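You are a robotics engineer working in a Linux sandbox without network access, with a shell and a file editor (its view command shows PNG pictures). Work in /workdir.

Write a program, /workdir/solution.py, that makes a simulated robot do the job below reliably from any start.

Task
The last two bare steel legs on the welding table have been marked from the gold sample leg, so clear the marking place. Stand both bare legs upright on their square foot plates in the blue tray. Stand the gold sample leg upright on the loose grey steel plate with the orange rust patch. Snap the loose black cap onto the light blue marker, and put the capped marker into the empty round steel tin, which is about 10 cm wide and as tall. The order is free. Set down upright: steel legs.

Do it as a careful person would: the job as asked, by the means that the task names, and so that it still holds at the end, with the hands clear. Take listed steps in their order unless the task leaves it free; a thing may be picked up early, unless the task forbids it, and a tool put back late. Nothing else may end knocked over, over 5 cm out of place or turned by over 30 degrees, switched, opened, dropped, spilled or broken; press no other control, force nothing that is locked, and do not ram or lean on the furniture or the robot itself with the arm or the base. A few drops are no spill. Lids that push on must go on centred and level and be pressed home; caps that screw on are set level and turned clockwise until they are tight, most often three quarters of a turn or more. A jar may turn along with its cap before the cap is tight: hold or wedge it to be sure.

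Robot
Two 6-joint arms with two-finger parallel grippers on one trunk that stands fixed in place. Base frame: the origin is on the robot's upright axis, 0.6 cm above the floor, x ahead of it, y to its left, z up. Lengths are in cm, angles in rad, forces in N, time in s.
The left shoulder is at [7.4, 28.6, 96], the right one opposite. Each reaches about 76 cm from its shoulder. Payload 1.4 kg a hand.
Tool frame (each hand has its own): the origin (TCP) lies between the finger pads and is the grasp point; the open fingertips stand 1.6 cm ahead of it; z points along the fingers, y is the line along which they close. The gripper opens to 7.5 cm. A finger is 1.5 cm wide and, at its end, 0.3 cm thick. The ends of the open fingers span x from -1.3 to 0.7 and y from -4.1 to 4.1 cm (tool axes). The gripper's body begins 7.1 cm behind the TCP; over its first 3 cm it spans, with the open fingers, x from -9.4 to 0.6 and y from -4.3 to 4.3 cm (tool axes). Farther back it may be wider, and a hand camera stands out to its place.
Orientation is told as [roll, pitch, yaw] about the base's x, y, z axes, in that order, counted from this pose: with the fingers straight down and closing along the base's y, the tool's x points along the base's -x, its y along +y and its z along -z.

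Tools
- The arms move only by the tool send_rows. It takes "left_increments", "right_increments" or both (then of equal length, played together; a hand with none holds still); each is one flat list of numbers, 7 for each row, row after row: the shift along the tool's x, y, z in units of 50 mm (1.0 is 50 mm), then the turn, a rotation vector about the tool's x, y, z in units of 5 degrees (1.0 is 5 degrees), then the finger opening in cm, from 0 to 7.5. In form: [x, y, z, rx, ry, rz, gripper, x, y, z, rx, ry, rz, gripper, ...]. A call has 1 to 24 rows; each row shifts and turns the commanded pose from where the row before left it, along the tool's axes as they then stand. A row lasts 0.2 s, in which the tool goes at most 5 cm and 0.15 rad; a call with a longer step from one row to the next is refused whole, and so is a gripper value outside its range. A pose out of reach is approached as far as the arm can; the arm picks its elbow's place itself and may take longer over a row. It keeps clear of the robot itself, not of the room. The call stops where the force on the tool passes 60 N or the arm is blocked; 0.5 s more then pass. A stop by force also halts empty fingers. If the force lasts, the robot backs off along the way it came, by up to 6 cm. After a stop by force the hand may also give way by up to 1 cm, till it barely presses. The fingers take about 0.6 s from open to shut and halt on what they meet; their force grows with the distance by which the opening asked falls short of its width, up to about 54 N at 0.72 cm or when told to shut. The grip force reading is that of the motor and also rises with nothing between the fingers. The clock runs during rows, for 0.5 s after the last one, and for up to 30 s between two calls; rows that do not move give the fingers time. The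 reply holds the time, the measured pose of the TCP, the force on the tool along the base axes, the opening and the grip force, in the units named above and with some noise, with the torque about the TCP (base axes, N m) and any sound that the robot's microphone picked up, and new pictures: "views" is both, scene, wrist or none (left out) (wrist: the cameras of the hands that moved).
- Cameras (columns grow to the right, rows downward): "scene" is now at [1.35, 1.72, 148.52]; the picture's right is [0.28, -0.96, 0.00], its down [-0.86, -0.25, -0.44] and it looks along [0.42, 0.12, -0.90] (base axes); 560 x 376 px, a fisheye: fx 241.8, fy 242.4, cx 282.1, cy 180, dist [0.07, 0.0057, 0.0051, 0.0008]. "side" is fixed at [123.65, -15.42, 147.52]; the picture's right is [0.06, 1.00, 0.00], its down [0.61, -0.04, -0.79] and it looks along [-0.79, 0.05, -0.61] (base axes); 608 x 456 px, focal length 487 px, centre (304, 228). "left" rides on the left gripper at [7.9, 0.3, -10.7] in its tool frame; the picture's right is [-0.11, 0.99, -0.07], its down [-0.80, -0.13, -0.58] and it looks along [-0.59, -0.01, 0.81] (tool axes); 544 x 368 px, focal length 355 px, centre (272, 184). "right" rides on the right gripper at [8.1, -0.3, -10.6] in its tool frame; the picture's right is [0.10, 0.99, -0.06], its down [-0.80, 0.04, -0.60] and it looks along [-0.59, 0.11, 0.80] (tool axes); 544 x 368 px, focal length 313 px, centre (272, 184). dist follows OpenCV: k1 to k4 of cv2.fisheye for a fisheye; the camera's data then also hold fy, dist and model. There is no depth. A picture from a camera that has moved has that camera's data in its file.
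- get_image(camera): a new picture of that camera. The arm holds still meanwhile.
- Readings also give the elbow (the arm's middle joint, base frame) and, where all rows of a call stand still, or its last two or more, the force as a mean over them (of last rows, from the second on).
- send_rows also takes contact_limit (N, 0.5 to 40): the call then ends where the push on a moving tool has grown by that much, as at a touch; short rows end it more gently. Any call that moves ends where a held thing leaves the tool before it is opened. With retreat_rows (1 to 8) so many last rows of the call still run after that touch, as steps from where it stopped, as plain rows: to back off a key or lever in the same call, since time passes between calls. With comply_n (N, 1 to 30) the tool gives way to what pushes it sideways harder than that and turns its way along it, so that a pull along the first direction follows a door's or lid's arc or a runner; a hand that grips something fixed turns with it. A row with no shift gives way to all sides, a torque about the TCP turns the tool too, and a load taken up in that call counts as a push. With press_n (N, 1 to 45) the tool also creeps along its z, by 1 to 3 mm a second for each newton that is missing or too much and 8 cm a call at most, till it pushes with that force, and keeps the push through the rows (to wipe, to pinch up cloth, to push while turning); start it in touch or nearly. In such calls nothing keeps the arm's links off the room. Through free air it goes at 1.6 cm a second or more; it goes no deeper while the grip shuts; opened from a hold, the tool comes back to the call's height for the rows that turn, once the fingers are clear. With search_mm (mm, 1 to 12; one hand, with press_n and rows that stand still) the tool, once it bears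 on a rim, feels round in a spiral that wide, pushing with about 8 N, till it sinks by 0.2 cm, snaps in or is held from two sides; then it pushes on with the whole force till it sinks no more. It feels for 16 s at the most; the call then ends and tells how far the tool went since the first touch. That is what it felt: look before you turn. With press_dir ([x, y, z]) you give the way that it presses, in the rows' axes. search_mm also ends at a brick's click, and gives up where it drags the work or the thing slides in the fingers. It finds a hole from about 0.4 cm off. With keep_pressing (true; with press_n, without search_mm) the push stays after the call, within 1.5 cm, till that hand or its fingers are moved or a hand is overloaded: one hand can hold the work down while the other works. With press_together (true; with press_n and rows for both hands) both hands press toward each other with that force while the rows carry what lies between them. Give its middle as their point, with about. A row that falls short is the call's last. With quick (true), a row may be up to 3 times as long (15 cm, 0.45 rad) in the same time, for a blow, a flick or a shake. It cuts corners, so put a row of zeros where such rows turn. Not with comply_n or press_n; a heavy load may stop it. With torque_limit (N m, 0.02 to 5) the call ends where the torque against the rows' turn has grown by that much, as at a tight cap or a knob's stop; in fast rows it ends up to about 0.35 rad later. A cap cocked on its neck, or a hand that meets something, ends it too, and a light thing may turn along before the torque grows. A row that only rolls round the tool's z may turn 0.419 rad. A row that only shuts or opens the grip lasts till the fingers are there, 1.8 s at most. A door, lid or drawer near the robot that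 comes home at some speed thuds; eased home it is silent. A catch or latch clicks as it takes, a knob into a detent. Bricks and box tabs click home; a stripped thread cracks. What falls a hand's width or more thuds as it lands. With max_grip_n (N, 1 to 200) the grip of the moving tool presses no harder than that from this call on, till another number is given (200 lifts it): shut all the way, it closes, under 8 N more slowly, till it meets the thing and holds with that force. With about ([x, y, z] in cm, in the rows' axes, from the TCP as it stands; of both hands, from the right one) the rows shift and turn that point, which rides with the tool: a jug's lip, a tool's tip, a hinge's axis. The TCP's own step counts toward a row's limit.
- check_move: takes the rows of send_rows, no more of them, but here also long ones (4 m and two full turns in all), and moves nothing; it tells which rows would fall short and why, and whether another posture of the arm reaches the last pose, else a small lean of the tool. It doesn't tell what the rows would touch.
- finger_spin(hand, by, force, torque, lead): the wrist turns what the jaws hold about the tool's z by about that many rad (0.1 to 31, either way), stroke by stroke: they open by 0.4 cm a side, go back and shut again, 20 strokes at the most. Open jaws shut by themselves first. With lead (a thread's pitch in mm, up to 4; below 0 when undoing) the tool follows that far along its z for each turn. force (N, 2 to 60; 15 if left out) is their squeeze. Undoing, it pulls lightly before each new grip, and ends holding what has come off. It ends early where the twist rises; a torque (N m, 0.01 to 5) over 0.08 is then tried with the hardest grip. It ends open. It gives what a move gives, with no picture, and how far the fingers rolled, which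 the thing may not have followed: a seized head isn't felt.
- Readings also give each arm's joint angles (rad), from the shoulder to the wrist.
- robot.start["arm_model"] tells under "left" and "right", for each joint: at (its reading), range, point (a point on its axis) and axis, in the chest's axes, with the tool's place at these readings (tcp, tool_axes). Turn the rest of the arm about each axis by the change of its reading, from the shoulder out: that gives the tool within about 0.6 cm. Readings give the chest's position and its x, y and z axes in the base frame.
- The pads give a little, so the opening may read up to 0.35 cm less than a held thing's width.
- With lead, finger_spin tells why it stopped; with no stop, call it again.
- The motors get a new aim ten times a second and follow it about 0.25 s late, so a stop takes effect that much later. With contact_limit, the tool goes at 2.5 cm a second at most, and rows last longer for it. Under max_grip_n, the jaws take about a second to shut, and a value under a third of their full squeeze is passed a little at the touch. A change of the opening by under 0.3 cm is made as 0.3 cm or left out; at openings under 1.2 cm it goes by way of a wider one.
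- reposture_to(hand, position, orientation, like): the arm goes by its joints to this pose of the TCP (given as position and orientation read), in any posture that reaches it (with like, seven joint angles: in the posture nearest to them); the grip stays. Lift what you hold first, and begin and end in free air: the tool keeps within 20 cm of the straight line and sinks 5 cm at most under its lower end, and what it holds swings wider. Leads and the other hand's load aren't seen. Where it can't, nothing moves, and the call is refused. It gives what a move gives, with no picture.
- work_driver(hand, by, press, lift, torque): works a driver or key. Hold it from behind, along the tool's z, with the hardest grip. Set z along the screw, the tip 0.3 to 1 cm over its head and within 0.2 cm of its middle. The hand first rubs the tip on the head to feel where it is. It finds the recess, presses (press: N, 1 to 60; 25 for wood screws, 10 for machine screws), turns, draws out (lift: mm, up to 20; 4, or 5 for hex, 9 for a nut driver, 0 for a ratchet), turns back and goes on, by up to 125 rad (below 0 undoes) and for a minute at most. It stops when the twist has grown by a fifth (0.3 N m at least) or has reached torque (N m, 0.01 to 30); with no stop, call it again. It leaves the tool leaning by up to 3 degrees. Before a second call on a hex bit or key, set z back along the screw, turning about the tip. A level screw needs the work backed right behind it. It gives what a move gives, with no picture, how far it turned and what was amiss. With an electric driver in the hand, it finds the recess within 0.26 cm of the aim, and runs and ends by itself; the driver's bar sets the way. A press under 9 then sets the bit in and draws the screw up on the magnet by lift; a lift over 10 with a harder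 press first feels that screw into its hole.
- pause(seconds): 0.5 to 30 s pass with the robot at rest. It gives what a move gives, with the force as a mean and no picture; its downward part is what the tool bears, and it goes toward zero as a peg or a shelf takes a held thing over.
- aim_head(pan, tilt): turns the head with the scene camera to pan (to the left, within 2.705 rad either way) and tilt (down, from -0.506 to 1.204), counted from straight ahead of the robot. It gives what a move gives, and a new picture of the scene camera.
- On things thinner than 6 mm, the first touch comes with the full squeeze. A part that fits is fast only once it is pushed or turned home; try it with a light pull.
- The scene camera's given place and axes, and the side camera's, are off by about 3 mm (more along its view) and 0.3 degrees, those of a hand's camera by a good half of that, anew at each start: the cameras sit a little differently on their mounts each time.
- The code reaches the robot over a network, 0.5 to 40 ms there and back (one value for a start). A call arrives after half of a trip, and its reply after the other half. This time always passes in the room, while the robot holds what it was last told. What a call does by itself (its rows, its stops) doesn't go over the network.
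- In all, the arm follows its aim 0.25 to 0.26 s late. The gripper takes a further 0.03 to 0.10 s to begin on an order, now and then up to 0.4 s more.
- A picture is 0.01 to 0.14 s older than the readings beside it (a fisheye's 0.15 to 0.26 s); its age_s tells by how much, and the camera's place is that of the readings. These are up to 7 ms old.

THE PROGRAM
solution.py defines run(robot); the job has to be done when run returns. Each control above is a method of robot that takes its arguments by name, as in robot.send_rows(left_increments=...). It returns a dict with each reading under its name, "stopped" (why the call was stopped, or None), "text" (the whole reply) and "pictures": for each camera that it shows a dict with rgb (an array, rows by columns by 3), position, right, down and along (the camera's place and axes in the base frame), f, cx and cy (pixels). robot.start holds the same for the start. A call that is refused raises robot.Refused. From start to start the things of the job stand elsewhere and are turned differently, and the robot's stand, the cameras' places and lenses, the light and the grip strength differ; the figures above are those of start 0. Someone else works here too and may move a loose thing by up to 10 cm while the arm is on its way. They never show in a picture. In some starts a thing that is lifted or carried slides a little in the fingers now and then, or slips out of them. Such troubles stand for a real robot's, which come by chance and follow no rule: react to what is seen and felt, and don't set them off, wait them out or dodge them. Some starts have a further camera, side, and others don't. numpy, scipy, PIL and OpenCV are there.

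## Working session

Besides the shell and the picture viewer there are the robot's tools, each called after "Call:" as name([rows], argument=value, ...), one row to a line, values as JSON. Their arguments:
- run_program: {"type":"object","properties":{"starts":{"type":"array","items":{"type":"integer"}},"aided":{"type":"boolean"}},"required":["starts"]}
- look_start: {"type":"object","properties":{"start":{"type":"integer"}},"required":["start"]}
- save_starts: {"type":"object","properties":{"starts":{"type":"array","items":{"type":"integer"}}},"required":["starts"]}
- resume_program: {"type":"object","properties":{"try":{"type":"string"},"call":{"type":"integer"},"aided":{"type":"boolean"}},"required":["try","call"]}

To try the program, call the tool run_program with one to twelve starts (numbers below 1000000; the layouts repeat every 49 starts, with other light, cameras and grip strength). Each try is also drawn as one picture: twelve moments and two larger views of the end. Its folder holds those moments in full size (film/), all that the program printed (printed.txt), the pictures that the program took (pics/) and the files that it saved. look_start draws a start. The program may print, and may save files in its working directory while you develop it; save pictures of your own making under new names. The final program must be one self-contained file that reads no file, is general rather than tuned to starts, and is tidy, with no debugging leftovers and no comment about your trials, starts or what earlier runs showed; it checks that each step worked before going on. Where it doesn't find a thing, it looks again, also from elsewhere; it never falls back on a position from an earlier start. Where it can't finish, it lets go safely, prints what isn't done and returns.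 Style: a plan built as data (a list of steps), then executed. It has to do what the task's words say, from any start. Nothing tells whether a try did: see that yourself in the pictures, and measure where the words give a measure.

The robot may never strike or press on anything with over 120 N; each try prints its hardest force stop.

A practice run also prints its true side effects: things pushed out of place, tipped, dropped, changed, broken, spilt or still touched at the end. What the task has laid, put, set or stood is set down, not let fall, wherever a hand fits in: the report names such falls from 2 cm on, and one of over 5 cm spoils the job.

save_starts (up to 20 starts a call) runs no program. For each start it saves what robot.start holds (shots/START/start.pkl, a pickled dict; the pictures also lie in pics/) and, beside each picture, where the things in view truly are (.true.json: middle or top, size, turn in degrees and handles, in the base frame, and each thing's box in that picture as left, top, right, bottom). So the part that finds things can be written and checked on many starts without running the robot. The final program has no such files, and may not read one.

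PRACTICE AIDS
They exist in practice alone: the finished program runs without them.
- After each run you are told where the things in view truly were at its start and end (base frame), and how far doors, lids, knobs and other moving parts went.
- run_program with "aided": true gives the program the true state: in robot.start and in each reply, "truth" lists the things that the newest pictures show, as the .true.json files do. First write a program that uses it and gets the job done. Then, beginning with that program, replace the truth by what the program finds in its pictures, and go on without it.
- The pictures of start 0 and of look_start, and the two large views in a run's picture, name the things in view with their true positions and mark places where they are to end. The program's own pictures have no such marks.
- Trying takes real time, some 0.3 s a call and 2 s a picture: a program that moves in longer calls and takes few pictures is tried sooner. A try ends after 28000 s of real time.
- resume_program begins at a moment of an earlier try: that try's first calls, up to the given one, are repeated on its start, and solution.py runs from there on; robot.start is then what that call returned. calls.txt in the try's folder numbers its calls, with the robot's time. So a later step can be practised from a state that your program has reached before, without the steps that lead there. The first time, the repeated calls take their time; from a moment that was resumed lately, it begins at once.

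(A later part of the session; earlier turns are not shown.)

```bash
cd /workdir && ls && wc -l src/* && cat src/00_head.py src/10_geometry.py src/20_space.py
```

```text
dev
exp
pics
runs
shots
solution.py
src
src_old
start0
tmp
   14 src/00_head.py
  172 src/10_geometry.py
  151 src/20_space.py
  139 src/25_things.py
  130 src/30_view.py
   59 src/35_estimate.py
   69 src/40_arm.py
  196 src/50_scene.py
  930 total
"""Clear the marking place: legs into the tray and onto the plate, capped marker into the tin."""

from dataclasses import dataclass, replace
from functools import cached_property

import cv2
import numpy as np
from numpy.linalg import inv, norm
from scipy import ndimage
from scipy.spatial.transform import Rotation

SIDES = ("left", "right")
UP = np.array([0.0, 0.0, 1.0])
FINGERS_DOWN = np.diag([-1.0, 1.0, -1.0])


# ---------------------------------------------------------------- geometry

def turn(vector):
    """Rotation matrix of a rotation vector."""
    return Rotation.from_rotvec(np.array(vector, float)).as_matrix()


def turn_vector(rotation):
    return Rotation.from_matrix(rotation).as_rotvec()


def frame(place, rotation=np.eye(3)):
    """A 4 x 4 pose. Like most functions here, it also takes stacks."""
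    pose = np.zeros(np.broadcast_shapes(np.shape(place)[:-1], rotation.shape[:-2]) + (4, 4))
    pose[..., :3, :3], pose[..., :3, 3], pose[..., 3, 3] = rotation, place, 1
    return pose


def flat(x, y, z, yaw):
    x, y, z, yaw = np.broadcast_arrays(x, y, z, yaw)
    return frame(np.stack([x, y, z], -1), turn(yaw[..., None] * UP))


def nudge(twist):
    return frame(twist[..., :3], turn(twist[..., 3:]))


def yaw_of(pose):
    return np.arctan2(pose[..., 1, 0], pose[..., 0, 0])


def shifted(pose, shift):
    """The pose moved along the base axes."""
    return frame(pose[..., :3, 3] + shift, pose[..., :3, :3])


def apply(pose, points):
    """Points (n, 3) carried by one pose or by a stack of poses."""
    return np.asarray(points) @ np.swapaxes(pose[..., :3, :3], -1, -2) + pose[..., None, :3, 3]


def unit(vectors):
    return vectors / np.maximum(norm(vectors, axis=-1, keepdims=True), 1e-9)


def dot(a, b):
    return (a * b).sum(-1)


def wrap(angle, period=2 * np.pi):
    return (angle + period / 2) % period - period / 2


def apart(a, b):
    """Distance and angle between two poses."""
    return norm(a[:3, 3] - b[:3, 3]), norm(turn_vector(a[:3, :3].T @ b[:3, :3]))


def blend(a, b, part):
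    """The pose that lies this part of the way from a to b."""
    vector = turn_vector(a[:3, :3].T @ b[:3, :3])
    return frame(a[:3, 3] + part * (b[:3, 3] - a[:3, 3]), a[:3, :3] @ turn(part * vector))


def straight(a, b, step):
    """Poses after a, up to b, at most step cm (and step / 30 rad) apart."""
    distance, angle = apart(a, b)
    count = int(max(distance, 30 * angle) / step) + 1
    return np.array([blend(a, b, (i + 1) / count) for i in range(count)])


def grid(*axes):
    return np.stack(np.meshgrid(*axes, indexing="ij"), -1).reshape(-1, len(axes))


def span(reach, step):
    return step * np.arange(-round(reach / step), round(reach / step) + 1)


def hand_pose(place, heading, tilt=0.0, lean=0.0):
    """Fingers down, then tilted toward the heading and leant to its left."""
    turns = np.stack(np.broadcast_arrays(heading, lean, np.negative(tilt)), -1)
    return frame(place, Rotation.from_euler("ZXY", turns).as_matrix() @ FINGERS_DOWN)


def hand_turns(pose):
    """Heading, tilt and lean of a tool pose."""
    heading, lean, tilt = Rotation.from_matrix(pose[..., :3, :3] @ FINGERS_DOWN).as_euler("ZXY").T
    return heading, -tilt, lean


def read_pose(reading, side):
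    rotation = Rotation.from_euler("xyz", reading[side + "_orientation"]).as_matrix()
    return frame(reading[side + "_position"], rotation @ FINGERS_DOWN)


class Kinematics:
    """Closed-form kinematics of an arm. Its angles are azimuth, shoulder, elbow,
    wrist pitch, wrist swing and roll; the methods also take stacks."""

    def __init__(self, start, side):
        model = start["arm_model"][side]
        real = norm(model["axis"], axis=1) > 0.5
        axes, points = np.array(model["axis"])[real], np.array(model["point"])[real]
        points = points + start["chest position"]
        tool = frame(np.add(model["tcp"], start["chest position"]),
                     Rotation.from_matrix(np.transpose(model["tool_axes"])).as_matrix())
        wrist = points[5] + dot(points[4] - points[5], axes[5]) * axes[5]
        self.base = np.array([*points[0, :2], points[1, 2]])
        self.offset = norm(points[1] - self.base)
        self.upper, self.fore = norm(np.diff(points[1:4], axis=0), axis=1)
        self.neck = norm(wrist - points[3])
        self.wrist = apply(inv(tool), [wrist])[0]
        now = self.angles(tool)
        across = np.array([-np.sin(now[0]), np.cos(now[0]), 0])
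        own_axes = [UP, across, across, across, np.cross(wrist - points[3], across), tool[:3, 2]]
        travel = (np.array(model["range"]) - np.array(model["at"])[:, None])[real]
        self.limits = np.sort(now[:, None] + np.sign(dot(axes, own_axes))[:, None] * travel)
        self.limits[2, 0] = 0.15

    def angles(self, pose):
        """Angles for a tool pose; out of reach, the elbow's angle is 0."""
        along = pose[..., :3, 2]
        wrist = pose[..., :3, :3] @ self.wrist + pose[..., :3, 3] - self.base
        azimuth = np.arctan2(wrist[..., 1], wrist[..., 0])
        out = unit(wrist * (1, 1, 0))
        across = np.cross(UP, out)
        neck = unit(along - dot(along, across)[..., None] * across)
        hinge = np.cross(neck, across)
        roll = np.arctan2(-dot(hinge, pose[..., :3, 1]), dot(hinge, pose[..., :3, 0]))
        chord = wrist - self.neck * neck - self.offset * out
        cosine = (dot(chord, chord) - self.upper ** 2 - self.fore ** 2) / (2 * self.upper * self.fore)
        elbow = np.arccos(np.clip(cosine, -1, 1))
        shoulder = (np.arctan2(dot(chord, out), chord[..., 2])
                    - np.arctan2(self.fore * np.sin(elbow), self.upper + self.fore * np.cos(elbow)))
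        pitch = wrap(np.arctan2(dot(neck, out), neck[..., 2]) - shoulder - elbow)
        swing = np.arcsin(np.clip(dot(along, across), -1, 1))
        return np.stack([azimuth, shoulder, elbow, pitch, swing, wrap(roll + np.pi)], -1)

    def chain(self, angles):
        """Shoulder, elbow, pitch joint and wrist points, the swing axis and the tool pose."""
        azimuth, shoulder, elbow, pitch, swing, roll = np.moveaxis(np.asarray(angles), -1, 0)[..., None]
        out = np.concatenate([np.cos(azimuth), np.sin(azimuth), 0 * azimuth], -1)
        across = np.cross(UP, out)
        points, slope = [self.base + self.offset * out], 0
        for length, bend in ((self.upper, shoulder), (self.fore, elbow), (self.neck, pitch)):
            slope = slope + bend
            link = np.sin(slope) * out + np.cos(slope) * UP
            points.append(points[-1] + length * link)
        hinge = np.cross(link, across)
        z = np.cos(swing) * link + np.sin(swing) * across
        x = -np.cos(roll) * hinge - np.sin(roll) * np.cross(z, hinge)
        axes = np.stack([x, np.cross(z, x), z], -1)
        return points, hinge, frame(points[-1] - axes @ self.wrist, axes)

    def pose(self, angles):
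        return self.chain(angles)[2]

    def margin(self, angles):
        """How far the tightest joint is from its limit; below 0 the pose can't be had."""
        return np.minimum(angles - self.limits[:, 0], self.limits[:, 1] - angles).min(-1)

    def torques(self, angles, point, force):
        """Joint torques (N cm) that put out a force at a point of the tool."""
        (shoulder, elbow, pitch, wrist), hinge, pose = self.chain(angles)
        place = pose[..., :3, :3] @ point + pose[..., :3, 3]
        across = np.cross(UP, unit(shoulder - self.base))
        joints = ((self.base, UP), (shoulder, across), (elbow, across), (pitch, across),
                  (wrist, hinge), (wrist, pose[..., :3, 2]))
        return np.stack([dot(axis, np.cross(place - pivot, force)) for pivot, axis in joints], -1)


# ---------------------------------------------------------------- shapes and free space

@dataclass
class Solid:
    """A box, with its upright corners rounded; with a wall, a tube open at both ends."""
    pose: np.ndarray
    half: np.ndarray
    corner: float = 0.0
    wall: float = 0.0

    def at(self, pose):
        return Solid(pose @ self.pose, self.half, self.corner, self.wall)

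    def distance(self, points):
        beyond = abs((points - self.pose[:3, 3]) @ self.pose[:3, :3]) - self.half
        around = corner_distance(beyond[..., 0] + self.corner, beyond[..., 1] + self.corner) - self.corner
        if self.wall:
            around = abs(around + self.wall / 2) - self.wall / 2
        return corner_distance(around, beyond[..., 2])

    def hides(self, points, eye):
        """Whether the box lies between the eye and each point."""
        origin = (eye - self.pose[:3, 3]) @ self.pose[:3, :3]
        rays = (points - eye) @ self.pose[:3, :3] + 1e-9
        low, high = (0.03 - self.half - origin) / rays, (self.half - 0.03 - origin) / rays
        enter, leave = np.minimum(low, high).max(-1), np.maximum(low, high).min(-1)
        return (enter < leave) & (enter < 1) & (leave > 0)


def corner_distance(a, b):
    return np.hypot(np.maximum(a, 0), np.maximum(b, 0)) + np.minimum(np.maximum(a, b), 0)


def block(low, high, corner=0.0, wall=0.0):
    return Solid(frame(np.add(low, high) / 2), np.subtract(high, low) / 2, corner, wall)


def beads(a, b, count):
    """A row of balls (x, y, z, radius) from a to b."""
    return np.linspace(a, b, count)


def clearance(balls, solids, floor=-np.inf):
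    """Least gap between each set of balls and the solids or the floor."""
    gaps = balls[..., 2] - floor
    for solid in solids:
        gaps = np.minimum(gaps, solid.distance(balls[..., :3]))
    return (gaps - balls[..., 3]).min(-1)


def carried(pose, balls):
    centres = apply(pose, balls[:, :3])
    return np.concatenate([centres, np.broadcast_to(balls[:, 3:], centres.shape[:-1] + (1,))], -1)


SHELF = block((-10, -42.5, 77), (16.3, 42.5, 85.8))
TRUNK = [SHELF, block((-7, -3, 85), (-1, 3, 160), 3),
         block((2, 26, 85), (10, 34, 100), 4), block((2, -34, 85), (10, -26, 100), 4)]
FINGER_BALLS = np.array([
    (-0.2, 0.15, 0.85, 0.75), (-0.6, 0.3, -0.7, 1.3), (-0.4, 0.6, -2.6, 1.3), (-2.5, 0.6, -2.8, 1.4),
    (-0.6, 1.5, -5.2, 1.8), (-3.2, 1.5, -5.0, 1.8), (-5.8, 1.5, -5.6, 1.7), (-8.3, 1.5, -6.3, 1.6)])
PALM_BALLS = np.vstack([
    grid((-7.8, -4.4, -1.0), (-2.8, 0, 2.8), [-8.3], [1.9]),
    beads((-4.4, 0, -11, 3.2), (-4.4, 0, -18, 3.3), 3),
    beads((1, 0, -12, 1.0), (6, 0, -12, 1.0), 3), (8.9, 0, -11.9, 2.1)])


def hand_balls(opening):
    finger = FINGER_BALLS + (0, opening / 2, 0, 0)
    return np.vstack([finger, finger * (1, -1, 1, 1), PALM_BALLS])


def link_balls(kinematics, angles):
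    """Balls that cover the arm from the shoulder to the wrist's motor."""
    (shoulder, elbow, pitch, wrist), hinge, _ = kinematics.chain(angles)
    centres = [shoulder + part * (elbow - shoulder) for part in (0.1, 0.3, 0.55, 0.8)]
    centres += [elbow + part * (pitch - elbow) for part in (0, 0.25, 0.5, 0.75, 1)]
    centres = np.stack(centres + [wrist + 6.5 * hinge], -2)
    radii = np.array([4.0, 4.0, 4.0, 4.5, 8.0, 7.5, 6.0, 5.0, 4.6, 4.0])[:, None]
    return np.concatenate([centres, np.broadcast_to(radii, centres.shape[:-1] + (1,))], -1)


@dataclass
class Space:
    """Where one arm, with this opening and load, may go among the solids."""
    kinematics: Kinematics
    solids: list
    table: float
    opening: float = 7.5
    load: np.ndarray = None

    def room(self, poses, joint_margin=0.06):
        """Clearance of arm and hand at each tool pose; -9 where the arm can't take it."""
        angles = self.kinematics.angles(poses)
        able = self.kinematics.margin(angles) > joint_margin
        hand = carried(poses[able], hand_balls(self.opening))
        links = link_balls(self.kinematics, angles[able])[:, 2:]
        gaps = clearance(np.concatenate([hand, links], -2), self.solids, self.table)
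        if self.load is not None:
            load = carried(poses[able], self.load)
            gaps = np.minimum(gaps, clearance(load, self.solids, self.table))
            hand = np.concatenate([hand, load], -2)
        shoulder, elbow = (point[:, None] for point in self.kinematics.chain(angles[able])[0][:2])
        offsets, upper = hand[..., :3] - shoulder, elbow - shoulder
        part = np.clip(dot(offsets, upper) / dot(upper, upper), 0, 1)[..., None]
        own = (norm(offsets - part * upper, axis=-1) - hand[..., 3] - 3.5).min(-1)
        result = np.full(len(poses), -9.0)
        result[able] = np.minimum(gaps, own)
        return result

    def polar(self, pose):
        x, y, _ = pose[:3, 3] - self.kinematics.base
        heading, tilt, lean = hand_turns(pose)
        azimuth = np.arctan2(y, x)
        return np.array([np.hypot(x, y), azimuth, pose[2, 3], wrap(heading - azimuth), tilt, lean])

    def through(self, stations):
        """Tool poses about 2 cm apart along the polar stations."""
        states = [stations[:1]]
        for a, b in zip(stations, stations[1:]):
            reach, azimuth, rise, heading, tilt, lean = b - a
            length = max(norm([reach, azimuth * max(a[0], b[0]), rise]),
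                         28 * norm([azimuth + heading, abs(tilt) + abs(lean)]))
            states.append(np.linspace(a, b, int(length / 2) + 2)[1:])
        reach, azimuth, z, heading, tilt, lean = np.vstack(states).T
        x, y, _ = self.kinematics.base
        place = np.c_[x + reach * np.cos(azimuth), y + reach * np.sin(azimuth), z]
        return hand_pose(place, heading + azimuth, tilt, lean)

    def route(self, start, goal, gap=2.5, level=False, tries=400):
        """A short free way as tool poses, or None. A level one keeps the tilt and stays low."""
        ends = self.room(np.array([start, goal]), -1)
        slack = min(0.04, self.kinematics.margin(self.kinematics.angles(start)) - 0.02)
        a, b = self.polar(start), self.polar(goal)
        chance = np.random.default_rng(0)
        spread = (8, 0.25, 3, 0.6, 0, 0) if level else (8, 0.25, 9, 0.5, 0.4, 0.1)
        detours = chance.normal(size=(tries, 3, 6)) * 0.6 + chance.normal(size=(tries, 1, 6)) * 0.8
        detours *= np.linspace(0, 1.6, tries)[:, None, None] * spread
        detours[..., 2] = abs(detours[..., 2])
        for detour in detours:
            poses = self.through(np.vstack([a, a + np.outer((0.12, 0.5, 0.88), b - a) + detour, b]))
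            angles = self.kinematics.angles(poses)
            if self.kinematics.margin(angles).min() < slack or abs(np.diff(angles, axis=0)).max() > 0.3:
                continue
            steps = np.arange(len(poses))
            needed = np.minimum(gap, np.minimum(ends[0] + 0.15 * steps, ends[1] + 0.15 * steps[::-1]) - 0.4)
            if (self.room(poses, -1) >= needed).all():
                return poses
        return None
```

```bash
cd /workdir && cat src/25_things.py src/30_view.py
```

```text
# ---------------------------------------------------------------- the things of the job
# An upright thing's origin is the middle of its underside. A leg's post stands on its
# (-x, -y) corner. Marker and cap have theirs mid-axis, with x toward the tip or the mouth.

def pieces(*chains, length=1.6):
    """The polylines cut into pieces (n, 2, 3) of about this length."""
    found = []
    for chain in chains:
        for a, b in zip(chain, chain[1:]):
            points = np.linspace(a, b, max(1, round(norm(np.subtract(b, a)) / length)) + 1)
            found += zip(points, points[1:])
    return np.array(found)


def rectangle(x, y, z, corner):
    return [[(sign * x, corner - y, z), (sign * x, y - corner, z)] for sign in (-1, 1)] + \
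           [[(corner - x, sign * y, z), (x - corner, sign * y, z)] for sign in (-1, 1)]


def unhidden(edges, solids, eye):
    middles = edges.mean(1)
    return edges[~np.any([solid.hides(middles, eye) for solid in solids], 0)]


POST = np.array([-4.0, -4.0, 0.0])
LEG_HEIGHT = 17.8
LEG_SOLIDS = [block((-4.8, -4.8, 0), (-3.2, -3.2, LEG_HEIGHT)), block((-4.8, -4.8, 0), (4.8, -3.2, 1.8)),
              block((-4.8, -4.8, 0), (-3.2, 4.8, 1.8)), block((-4.8, -4.8, 0), (4.2, 4.2, 0.2))]
LEG_HALF_EDGES = pieces(
    [(-3.2, -4.8, 17.8), (-3.2, -4.8, 1.8), (4.8, -4.8, 1.8), (4.8, -3.2, 1.8), (-3.2, -3.2, 1.8)],
    [(-4.8, -4.8, 17.8), (-3.2, -4.8, 17.8), (-3.2, -3.2, 17.8)],
    [(-4.8, -4.8, 0.1), (4.8, -4.8, 0.1), (4.8, -4.8, 1.8)],
    [(-3.2, -3.2, 0.2), (4.8, -3.2, 0.2), (4.8, -3.2, 1.8)], [(4.2, -3.2, 0.1), (4.2, 4.2, 0.1)])
LEG_EDGES = np.vstack([LEG_HALF_EDGES, LEG_HALF_EDGES[..., [1, 0, 2]], pieces(
    [(-4.8, -4.8, 0), (-4.8, -4.8, 17.8)], [(-3.2, -3.2, 1.8), (-3.2, -3.2, 17.8)])])
TRAY_FLOOR = 0.3
TRAY_SOLIDS = [block((-15, -12, 0), (15, -11.7, 4)), block((-15, 11.7, 0), (15, 12, 4)),
               block((-15, -12, 0), (-14.7, 12, 4)), block((14.7, -12, 0), (15, 12, 4))]
TRAY_EDGES = pieces(*rectangle(14.95, 11.95, 4, 1.5), *rectangle(15, 12, 0, 1.5), length=3)
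PLATE_TOP = 0.5
PLATE_SOLIDS = [block((-7.5, -5.5, 0), (7.5, 5.5, PLATE_TOP))]
PLATE_EDGES = pieces(*rectangle(7.5, 5.5, PLATE_TOP, 0.2), length=2)
TIN_RADIUS, TIN_HEIGHT, TIN_FLOOR = 5.0, 10.0, 0.7
TIN_SOLIDS = [block((-5, -5, 0), (5, 5, TIN_HEIGHT), TIN_RADIUS, 0.4)]
MARKER_HALF, MARKER_RADIUS, SHOULDER = 6.3, 0.65, 3.2
CAP_HALF, CAP_RADIUS = 2.3, 0.75


def tin_outline(eye):
    facing = np.arctan2(eye[1], eye[0])
    limb = np.arccos(min(1, TIN_RADIUS / max(norm(eye[:2]), 0.1)))

    def arc(half_angle, count, z):
        angles = facing + np.linspace(-half_angle, half_angle, count + 1)
        return np.c_[TIN_RADIUS * np.cos(angles), TIN_RADIUS * np.sin(angles), 0 * angles + z]

    chains = [arc(np.pi, 22, TIN_HEIGHT)]
    if limb > 0.5:
        chains += [arc(limb, 9, 0), *zip(arc(limb, 1, 0), arc(limb, 1, TIN_HEIGHT))]
    return pieces(*chains)


def turned_outline(profile, eye, ends):
    """Silhouette of a profile of (x, radius) round the x axis, run so that its inside
    lies on one hand throughout; ends tells which of the two ends to draw."""
    toward = unit(eye * (0, 1, 1))
    beside = np.cross(toward, (1, 0, 0))
    chains = [[(x, 0, 0) + radius * beside for x, radius in profile],
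              [(x, 0, 0) - radius * beside for x, radius in profile[::-1]]]
    for sign in ends:
        x, radius = profile[0 if sign < 0 else -1]
        bulge = -toward if sign * (eye[0] - x) > 0 else toward
        chains.append([(x, 0, 0) + radius * (np.cos(a) * sign * beside + np.sin(a) * bulge)
                       for a in np.linspace(0.5, np.pi - 0.5, 4)])
    return pieces(*chains, length=0.8)


BARREL = [(-MARKER_HALF, 0.55), (-6.0, MARKER_RADIUS), (SHOULDER, MARKER_RADIUS)]
NOSE = [(SHOULDER + 0.2, 0.5), (4.6, 0.5), (5.7, 0.2), (MARKER_HALF, 0.12)]
CAP_PROFILE = np.array([(-CAP_HALF, 0.58), (-2.0, 0.72), (CAP_HALF, CAP_RADIUS)])
SEATED = SHOULDER + CAP_HALF
CAPPED_END = SEATED + CAP_HALF


def ring(x, y, z, count=12):
    angles = np.arange(count) * 2 * np.pi / count
    return np.c_[x * np.cos(angles), y * np.sin(angles), np.full(count, z)]


def rod(start, end, radius):
    return [block((start, -radius, -radius), (end, radius, radius))]


@dataclass(frozen=True, eq=False)
class Cue:
    """The tint weighs brightness, redness and blueness so that the marked points score
    about 1 more than this part of the plain ones."""
    tint: tuple
    marked: np.ndarray
    plain: np.ndarray
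    part: float = 0.6


@dataclass(frozen=True, eq=False)
class Kind:
    """Shape and looks; the plain points of the first cue lie on the table."""
    outline: object
    solids: list
    cues: tuple
    rest: float = 0.0
    period: float = 2 * np.pi


ON_FOOT, ON_POST = grid((-1.5, 0.8, 3), (-1.5, 0.8, 3), [0.2]), POST + grid([0], [0], range(3, 18, 2))
ON_BARREL, ON_PLATE = grid(np.linspace(-5.5, 2.5, 9), [0], [0]), grid((-6.3, -5, 5, 6.3), (-4.4, 4.4), [PLATE_TOP])
BARE_LEG = Kind(lambda eye: unhidden(LEG_EDGES, LEG_SOLIDS[:3], eye), LEG_SOLIDS,
                (Cue((-1.5, -9, 2), ON_FOOT, ring(8, 8, 0)), Cue((0, 7, -3), ON_POST, ON_FOOT)))
GOLD_LEG = replace(BARE_LEG, cues=(Cue((0, -2, -5), ON_FOOT, ring(8, 8, 0)),
                                   Cue((0, -2, -5), ON_POST, ring(4, 4, 11) + POST)))
TRAY = Kind(lambda eye: unhidden(TRAY_EDGES, TRAY_SOLIDS, eye), TRAY_SOLIDS,
            (Cue((0, -4, 4), grid(span(12, 6), (-9, -3, 3, 9), [2]), ring(22, 19, 2)),), period=np.pi)
PLATE = Kind(lambda eye: PLATE_EDGES, PLATE_SOLIDS,
             (Cue((0, -15, 0), ON_PLATE, ring(11, 9, 0)), Cue((0, 3, -0.3), ring(1.5, 1, PLATE_TOP, 6), ON_PLATE)),
             period=np.pi)
TIN = Kind(tin_outline, TIN_SOLIDS,
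           (Cue((-1.1, 0, 0), np.vstack([ring(3.8, 3.8, z, 8) for z in (1, 9.5)]), ring(9, 9, 5)),), period=0.1)
MARKER = Kind(lambda eye: np.vstack([turned_outline(BARREL, eye, (-1, 1)), turned_outline(NOSE, eye, ())]),
              rod(-MARKER_HALF, MARKER_HALF, MARKER_RADIUS),
              (Cue((0.6, -4.5, 4.5), ON_BARREL, ring(7, 2.4, 0) - (1.5, 0, 0), 0.85),
               Cue((-1, 0, 0), grid((3.8, 4.2, 4.6), [0], [0]), ON_BARREL)), MARKER_RADIUS)
CAPPED_MARKER = replace(
    MARKER, solids=rod(-MARKER_HALF, CAPPED_END, CAP_RADIUS), rest=0.72,
    outline=lambda eye: np.vstack([turned_outline(BARREL, eye, (-1, 1)),
                                   turned_outline(CAP_PROFILE[::-1] * (-1, 1) + (SEATED, 0), eye, (1,))]))
CAP = Kind(lambda eye: turned_outline(CAP_PROFILE, eye, (-1, 1)), rod(-CAP_HALF, CAP_HALF, CAP_RADIUS),
           (Cue((-1, 0, 0), grid(span(1.8, 0.6), [0], [0]), ring(4, 2.4, 0)),
            Cue((-2, 0, 0), grid(span(1.8, 0.6), [0], [0]), ring(3.6, 2, 0, 24), 0.97)), CAP_RADIUS, np.pi)


# ---------------------------------------------------------------- pictures

DIRECTIONS = 16


def sample(image, pixels):
    """Bilinear values of an image at any array of pixels; zero outside."""
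    count = pixels.size // 2
    sheet = np.zeros((count // 256 + 1, 256, 2), np.float32)
    sheet.reshape(-1, 2)[:count] = pixels.reshape(-1, 2).clip(-9, 9999)
    values = cv2.remap(image, sheet, None, cv2.INTER_LINEAR).reshape(-1, *image.shape[2:])
    return values[:count].reshape(pixels.shape[:-1] + image.shape[2:])


def blurred(image, sigma):
    return cv2.GaussianBlur(image, (0, 0), sigma)


class View:
    """A picture with its camera's model. Points are given to it in the camera's frame."""

    def __init__(self, camera, picture):
        self.camera = camera
        axes = np.c_[picture["right"], picture["down"], picture["along"]]
        self.told_pose = frame(picture["position"], Rotation.from_matrix(axes).as_matrix())
        self.focal = np.array([picture["f"], picture.get("fy", picture["f"])])
        self.centre = np.array([picture["cx"], picture["cy"]]) - 0.5
        self.fisheye = picture["dist"] if picture.get("model") == "fisheye" else None
        red, green, blue = cv2.split(np.log(np.asarray(picture["rgb"], np.float32) + 12))
        self.colour = cv2.merge([(red + green + blue) / 3, red - green, blue - green])
        self.vivid = self.colour * np.float32([1, 2.5, 1.8])
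        self.free = np.pad(np.ones(np.subtract(red.shape, 6), np.float32), 3)

    def pixels(self, points):
        if self.fisheye is None:
            gain = 1 / np.maximum(points[..., 2], 0.1)
        else:
            radius = np.hypot(points[..., 0], points[..., 1]) + 1e-9
            angle = np.arctan2(radius, points[..., 2])
            gain = angle * np.polyval([*self.fisheye[::-1], 1], angle * angle) / radius
        return points[..., :2] * gain[..., None] * self.focal + self.centre

    def cover(self, corners):
        """Leave out the part of the picture that a convex piece of the robot fills."""
        if corners[:, 2].min() > 1:
            hull = cv2.convexHull(self.pixels(corners).round().astype(np.int32))
            cv2.fillConvexPoly(self.free, hull, 0)

    def shows(self, points):
        return sample(self.free, self.pixels(points)) > 0.9

    @cached_property
    def edge_maps(self):
        """How much an edge of each direction stands out at each pixel: a broad map and a sharp one."""
        smooth = blurred(self.vivid, 0.7)
        right, down = cv2.Sobel(smooth, -1, 1, 0) / 8, cv2.Sobel(smooth, -1, 0, 1) / 8
        y, x = np.mgrid[-5:6, -5:6]
        maps = []
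        for angle in np.arange(DIRECTIONS) * np.pi / DIRECTIONS:
            c, s = float(np.cos(angle)), float(np.sin(angle))
            streak = np.exp(-((x * c + y * s) / 3.5) ** 2 - ((y * c - x * s) / 0.8) ** 2)
            slope = cv2.filter2D(down * c - right * s, -1, streak / streak.sum())
            maps.append(np.einsum("ijk,ijk->ij", slope, slope))
        power = np.array(maps)
        strength = power / (power + 0.02 ** 2 + 0.5 * power.mean(0))
        broad = [blurred(cv2.dilate(layer, np.ones((3, 3))), 2) for layer in strength]
        return [np.array([(layer - cv2.blur(layer, (31, 31))) * self.free for layer in layers])
                for layers in (broad, strength)]

    def direction(self, edges):
        x, y = np.moveaxis(np.diff(self.pixels(edges), axis=-2)[..., 0, :], -1, 0)
        return np.round(np.arctan2(y, x) / np.pi * DIRECTIONS).astype(int) % DIRECTIONS

    def response(self, middles, directions, sharp):
        column, row = np.moveaxis(self.pixels(middles) + 0.5, -1, 0)
        rows, columns = self.free.shape
        return self.edge_maps[sharp][directions, row.clip(0, rows - 1).astype(int),
                                     column.clip(0, columns - 1).astype(int)]

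    def trace(self, edges, reach):
        """For each edge: its normal, how far along it the picture's edge lies, and how clear that is."""
        ends = self.pixels(edges)
        normals = unit(ends[:, 1] - ends[:, 0]) @ [[0, 1], [-1, 0]]
        points = ends[:, :1] + np.linspace(0.05, 0.95, 9)[:, None] * (ends[:, 1:] - ends[:, :1])
        offsets = span(reach + 1.5, 0.5)
        profiles = sample(self.vivid, points[:, :, None] + offsets[:, None] * normals[:, None, None]).mean(1)
        slopes = 2 * norm(ndimage.gaussian_filter1d(profiles, 1.1, 1, order=1), axis=-1)
        before, here, after = slopes[:, 2:-4], slopes[:, 3:-3], slopes[:, 4:-2]
        shifts = offsets[3:-3] + 0.25 * np.clip((before - after) / np.minimum(before - 2 * here + after, -1e-9), -1, 1)
        clear = (here > before) * (here >= after) * here ** 2 / (
            here ** 2 + 0.02 ** 2 + 0.1 * here.max(1, keepdims=True) ** 2)
        best = np.arange(len(edges)), np.argmax(clear * np.exp(-(shifts / reach) ** 2), 1)
        return normals, shifts[best], clear[best] * (sample(self.free, points).mean(1) > 0.7)

    def level(self, points, measure, part):
        """The quantile of a measure of colour over each set of points; NaN where too few show."""
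        pixels = self.pixels(points)
        shown = sample(self.free, pixels) > 0.9
        values = np.sort(np.where(shown, measure(sample(self.colour, pixels)), np.nan))
        level = np.take_along_axis(values, (part * shown.sum(-1, keepdims=True)).astype(int), -1)[..., 0]
        return np.where(shown.mean(-1) > 0.3, level, np.nan)

    def likeness(self, kind, poses):
        """How well the colours speak for a thing of this kind at each pose, up to 1."""
        scores = []
        for cue in kind.cues:
            marked, plain = (self.level(apply(poses, points), lambda colour: colour @ cue.tint, part)
                             for points, part in ((cue.marked, 0.35), (cue.plain, cue.part)))
            scores.append(np.nan_to_num(marked - plain, nan=0.3).clip(-0.5, 1))
        return (np.mean(scores, 0) + np.min(scores, 0)) / 2

    def strangeness(self, colour):
        """How unlike the table a colour is, lit or in shade."""
        brightness, red, blue = np.moveaxis(colour - self.table_colour, -1, 0)
        return norm([(brightness + 0.15) / 0.7, red / 0.09, blue / 0.11], axis=0)

    def scan(self, kind, camera, places, yaws, sharp):
        """For each yaw, the score and pose of the best of these neighbouring places."""
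        to_camera, middle, trials = inv(camera), places.mean(0), []
        shifts = (places - middle) @ camera[:3, :3]
        for pose in flat(*middle, yaws):
            edges = apply(to_camera @ pose, kind.outline((inv(pose) @ camera)[:3, 3]))
            poses = shifted(to_camera @ pose, shifts)
            strange = self.level(apply(poses, kind.cues[0].plain), self.strangeness, 0.6)
            scores = (self.response(edges.mean(1) + shifts[:, None], self.direction(edges), sharp).mean(-1)
                      + 0.3 * self.likeness(kind, poses) - 0.2 * (np.nan_to_num(strange, nan=1).clip(0.7, 2) - 0.7))
            trials.append((scores.max(), camera @ poses[scores.argmax()]))
        return trials
```

```bash
cd /workdir && cat src/35_estimate.py src/40_arm.py src/50_scene.py
```

```text
# ---------------------------------------------------------------- what isn't known exactly

class Estimate:
    """One Gaussian over the errors of cameras and arms, the table's height and the things' poses."""

    def __init__(self):
        self.mean, self.covariance = np.zeros(0), np.zeros((0, 0))

    def add(self, spread):
        slots = np.arange(len(spread)) + len(self.mean)
        self.mean, self.covariance = np.pad(self.mean, (0, len(spread))), np.pad(self.covariance, (0, len(spread)))
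        self.fade(slots, spread, 0)
        return slots

    def fade(self, slots, spread, kept):
        """Keep only this part of what is known about the slots."""
        self.mean[slots] *= kept
        self.covariance[slots] *= kept
        self.covariance[:, slots] *= kept
        self.loosen(slots, np.multiply(spread, np.sqrt(1 - kept ** 2)))

    def loosen(self, slots, spread):
        self.covariance[slots, slots] += np.square(spread)

    def slopes(self, function, state):
        """Derivatives of a function of stacked states; the first axis runs over the state."""
        return (function(state + 1e-5 * np.eye(len(state))) - function(state)) / 1e-5

    def weigh(self, state, rows, misses):
        """Mean and covariance given measurements of unit noise that are linear round the state."""
        shared = self.covariance @ rows.T
        gain = np.linalg.solve(rows @ shared + np.eye(len(rows)), shared.T).T
        covariance = self.covariance - gain @ shared.T
        return self.mean + gain @ (misses + rows @ (state - self.mean)), (covariance + covariance.T) / 2

    def impose(self, function, noise):
        """Take in that a function of the state is zero within this noise."""
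        rows = self.slopes(function, self.mean).T
        self.mean, self.covariance = self.weigh(self.mean, rows / noise, -function(self.mean) / noise)

    def explore(self, state, pixels, score):
        """The likely state near this one with the best score, sought along the directions
        that move the pixels most."""
        values, vectors = np.linalg.eigh(self.covariance)
        root = vectors * np.sqrt(values.clip(0))
        motion = self.slopes(pixels, state).reshape(len(state), -1).T @ root
        _, sizes, axes = np.linalg.svd(motion / np.sqrt(len(motion) / 2), full_matrices=False)
        sizes, axes = sizes[:6], axes[:6] @ root.T
        chance = np.random.default_rng(0)
        count = int(np.clip(60 * np.prod(np.maximum(sizes / 2, 1)), 300, 9000))
        trials = 1.4 * chance.normal(size=(count, len(sizes)))
        for step in (3, 2, 1.5, 1, 0.5, 0):
            merits = score(state + trials @ axes, step < 2) - 0.25 * dot(trials, trials)
            best = trials[np.argsort(-merits)[:24]]
            trials = best + np.minimum(step / sizes, 0.7) * chance.normal(size=(20,) + best.shape)
            trials = np.vstack([best, *trials])
        return state + best[0] @ axes


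# ---------------------------------------------------------------- the arms

STIFFNESS = np.array([8000.0, 8000, 8000, 1000, 1000, 1000])  # N cm per rad
FRICTION = np.array([5, 14, 9, 8, 8, 7]) / 1000  # rad by which a joint trails its command
JOINT_ERROR = (0.025, 0.035, 0.045, 0.055, 0.055, 0.05)
DRIFT = (0.15, 0.15, 0.15, 0.007, 0.007, 0.007)
OPEN = 7.5


class Setback(Exception):
    """Something didn't go as it should; the step is begun anew."""


class Link:
    """The robot, with its latest readings and the sounds heard so far."""

    def __init__(self, robot):
        self.robot, self.reading, self.sounds = robot, dict(robot.start), ""

    def call(self, name, **arguments):
        try:
            reply = getattr(self.robot, name)(**arguments)
        except self.robot.Refused as refusal:
            raise Setback(f"{name} was refused: {refusal}") from None
        self.reading.update(reply)
        self.sounds += str(reply.get("heard") or "")
        return reply


class Arm:
    """One arm. Its poses are true ones: the readings corrected by what the cameras have shown."""

    def __init__(self, link, estimate, side):
        self.link, self.estimate, self.side = link, estimate, side
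        self.kinematics = Kinematics(link.reading, side)
        self.command = read_pose(link.reading, side)
        self.goal = self.seen_from = self.angles
        self.opening = OPEN
        self.force, self.force_point = np.zeros(3), np.zeros(3)
        self.offsets, self.shift, self.drift = map(estimate.add, (JOINT_ERROR, [0.2] * 3, DRIFT))
        middle = hand_pose(self.kinematics.base + (44, 0, -16), 0, 0.3)
        angles = self.kinematics.angles(middle)
        estimate.impose(lambda state: (self.pose_at(angles, state) - middle)[..., :3, 3], 0.5)

    @property
    def angles(self):
        return self.kinematics.angles(read_pose(self.link.reading, self.side))

    @property
    def gap(self):
        return self.link.reading[self.side + "_finger_gap"]

    @property
    def pose(self):
        return self.pose_at(self.angles, self.estimate.mean)

    def pose_at(self, angles, state):
        pose = self.kinematics.pose(angles + state[..., self.offsets])
        return shifted(pose, state[..., self.shift]) @ nudge(state[..., self.drift])

    def balls(self):
        return np.vstack([link_balls(self.kinematics, self.angles), carried(self.pose, hand_balls(self.gap))])

    def age(self):
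        """Part of the readings' error changes with the posture."""
        self.estimate.fade(self.drift, DRIFT, 0.98 * np.exp(-norm(self.angles - self.seen_from)))
        self.seen_from = self.angles


# ---------------------------------------------------------------- the scene

TABLE_GUESS, TABLE_DOUBT = 72.0, 1.5
REACH = 88
FINGER_CORNERS = np.array([
    (0.9, -0.2, 1.9), (-1, -0.2, 1.9), (0.9, 0.6, 1.9), (1.2, 1.3, -2), (1.4, 3.4, -4.4), (1.4, 3.4, -6.6),
    (1.4, -0.15, -6.6), (-9.4, -0.2, -5.1), (-9.4, 3, -5.1), (-9.4, -0.2, -6.6)])
PALM_CORNERS = grid((-9.4, 0.8), (-4.6, 4.6), (-6.4, -9))
BALL_CORNERS = unit(grid(*[(-1, 0, 1)] * 3))


def best_first(trials):
    return sorted(trials, key=lambda trial: -trial[0])


class Thing:
    """A thing of the job. Its pose is kept from the table top, or from the hand that holds it."""

    def __init__(self, scene, name, kind):
        self.scene, self.name, self.kind = scene, name, kind
        self.slots = scene.estimate.add(np.ones(6))
        self.local = self.holder = None

    @property
    def known(self):
        return self.local is not None

    @property
    def pose(self):
        return self.pose_in(self.scene.estimate.mean)

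    @property
    def solids(self):
        return [solid.at(self.pose) for solid in self.kind.solids]

    def pose_in(self, state):
        if self.holder:
            parent = self.holder.pose_at(self.holder.angles, state)
        else:
            parent = frame((TABLE_GUESS + state[..., self.scene.height]) * UP)
        return parent @ self.local @ nudge(state[..., self.slots])

    def rests(self, pose, doubt, support=0.0):
        """Note that the thing rests at about this place, on a support this high."""
        self.holder, self.local = None, flat(*pose[:2, 3], support + self.kind.rest, yaw_of(pose))
        self.scene.estimate.fade(self.slots, (doubt, doubt, 0.04, 0.004, 0.004, doubt / 6), 0)

    def lose(self):
        self.local = self.holder = None


@dataclass
class Match:
    """How a thing fits a picture, and the estimate that would follow from it."""
    mean: np.ndarray
    covariance: np.ndarray
    shown: float = 0.0
    merit: float = 0.0

    @property
    def good(self):
        return self.merit > 0.5


class Scene:
    """Where the things are, as the pictures have shown them."""

    def __init__(self, link, kinds):
        self.link, self.estimate = link, Estimate()
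        self.height = self.estimate.add([TABLE_DOUBT])
        self.arms = {side: Arm(link, self.estimate, side) for side in SIDES}
        self.mounts = {side: self.estimate.add([0.15] * 3 + [0.003] * 3) for side in SIDES}
        self.mounts["scene"] = self.estimate.add([0.3, 0.3, 0.5] + [0.006] * 3)
        self.things = {name: Thing(self, name, kind) for name, kind in kinds.items()}

    @property
    def table(self):
        return TABLE_GUESS + self.estimate.mean[self.height[0]]

    def known(self, but=()):
        return [thing for thing in self.things.values() if thing.known and thing not in but]

    def solids(self, but=()):
        return [solid for thing in self.known(but) for solid in thing.solids]

    def camera_pose(self, view, state):
        pose = view.told_pose @ nudge(state[..., self.mounts[view.camera]])
        if view.camera in SIDES:
            arm = self.arms[view.camera]
            angles = arm.angles
            pose = arm.pose_at(angles, state) @ inv(arm.kinematics.pose(angles)) @ pose
        return pose

    def view(self, camera):
        """A new picture, with the robot's own parts left out."""
        view = View(camera, self.link.call("get_image", camera=camera)["pictures"][camera])
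        to_camera = inv(view.told_pose)
        for side, arm in self.arms.items():
            arm.age()
            balls = arm.balls()
            if side == camera:
                balls = link_balls(arm.kinematics, arm.angles)[:6]
                finger = FINGER_CORNERS + (0, arm.gap / 2, 0)
                for corners in (finger, finger * (1, -1, 1), PALM_CORNERS):
                    view.cover(apply(to_camera @ read_pose(self.link.reading, side), corners))
            for ball in balls:
                view.cover(apply(to_camera, ball[:3] + min(ball[3], 5) * BALL_CORNERS))
        top = apply(to_camera, grid(range(20, 80, 2), range(-50, 40, 2), [self.table]))
        view.table_colour = np.median(sample(view.colour, view.pixels(top[view.shows(top)])), 0)
        return view

    def edges(self, view, thing, state):
        """The thing's edges that nothing on the table hides, and what part of its outline they are."""
        eye, pose = self.camera_pose(view, state)[:3, 3], thing.pose_in(state)
        outline = thing.kind.outline(apply(inv(pose), [eye])[0])
        solids = [solid.at(inv(pose)) for solid in TRUNK + self.solids(but=[thing])]
        return unhidden(outline, solids, apply(inv(pose), [eye])[0]), len(outline)

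    def relative(self, view, thing, state):
        return inv(self.camera_pose(view, state)) @ thing.pose_in(state)

    def align(self, view, things, state):
        """The likely state in which these things' outlines lie best on the picture's edges."""
        parts, directions = [], []
        for thing in things:
            edges, relative = self.edges(view, thing, state)[0], self.relative(view, thing, state)
            edges = edges[(abs(view.pixels(apply(relative, edges.mean(1))) - view.centre) < view.centre + 30).all(1)]
            parts.append((thing, edges.mean(1)))
            directions.extend(view.direction(apply(relative, edges)))
        if len(directions) < 8:
            return state

        def middles(states):
            to_camera = inv(self.camera_pose(view, states))
            return np.concatenate([apply(to_camera @ thing.pose_in(states), points) for thing, points in parts], -2)

        return self.estimate.explore(state, lambda states: view.pixels(middles(states)),
                                     lambda states, sharp: view.response(middles(states), directions, sharp).sum(-1))

    def match(self, view, thing, state):
        """Fit one thing to the picture, beginning near this state."""
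        match = Match(self.align(view, [thing], state), self.estimate.covariance)
        edges, whole = self.edges(view, thing, match.mean)
        middles = edges.mean(1)
        for reach in (3, 2, 1.5, 1.5):
            relative = self.relative(view, thing, match.mean)
            shown = view.shows(apply(relative, middles)).sum() if len(edges) else 0
            if shown < 8:
                return match
            normals, shifts, clear = view.trace(apply(relative, edges), reach)
            slopes = self.estimate.slopes(
                lambda states: view.pixels(apply(self.relative(view, thing, states), middles)), match.mean)
            noise = 0.4 + 0.04 * view.focal[0] / norm(apply(relative, middles), axis=1)
            fitting = clear / (1 + (shifts / (reach * noise)) ** 4)
            weights = np.sqrt(fitting * min(1, 20 / shown)) / noise
            match.mean, match.covariance = self.estimate.weigh(
                match.mean, (dot(slopes, normals) * weights).T, shifts * weights)
        match.shown = shown / whole
        match.support = fitting.sum() / (shown + 3)
        match.colour = view.contrast(thing.kind, relative)
        match.resp = view.response(apply(relative, middles), view.direction(apply(relative, edges)), True).sum() / (shown + 3)
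        match.merit = match.support + .15
        return match

    def believe(self, match):
        self.estimate.mean, self.estimate.covariance = match.mean, match.covariance

    def check(self, view):
        """Bring the estimate up to date with a picture; tells how each known thing matches it."""
        for thing in self.known():
            self.estimate.loosen(thing.slots, (0.08, 0.08, 0, 0, 0, 0.01))
        state = self.align(view, self.known(), self.estimate.mean)
        matches = {thing: self.match(view, thing, state) for thing in self.known()}
        for thing in sorted(matches, key=lambda thing: -matches[thing].merit * matches[thing].shown):
            if matches[thing].shown:
                matches[thing] = self.match(view, thing, state)
            if matches[thing].good:
                self.believe(matches[thing])
                state = self.estimate.mean
        return matches

    def guesses(self, view, kind, places):
        """Scores and poses, best first, where the picture looks most like a thing of this kind."""
        camera = self.camera_pose(view, self.estimate.mean)
        places = np.c_[places, np.full(len(places), self.table + kind.rest)]
        places = places[view.shows(apply(inv(camera), places)) & ~SHELF.hides(places, camera[:3, 3])]
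        first = replace(kind, cues=kind.cues[:1])
        likeness = [view.likeness(first, inv(camera) @ flat(*places.T, yaw)) for yaw in np.arange(0, kind.period, 0.5)]
        places = places[np.max(likeness, 0) > 0.3]
        tiles, tile_of = np.unique(places // 12, axis=0, return_inverse=True)
        rough = best_first(trial for tile in range(len(tiles)) for trial in best_first(
            view.scan(kind, camera, places[tile_of == tile], np.arange(0, kind.period, 0.22), False))[:5])
        return best_first(best_first(view.scan(kind, camera, pose[:3, 3] + grid(span(0.8, 0.2), span(0.8, 0.2), [0]),
                                               yaw_of(pose) + span(0.14, 0.07), True))[0] for _, pose in rough[:40])
```

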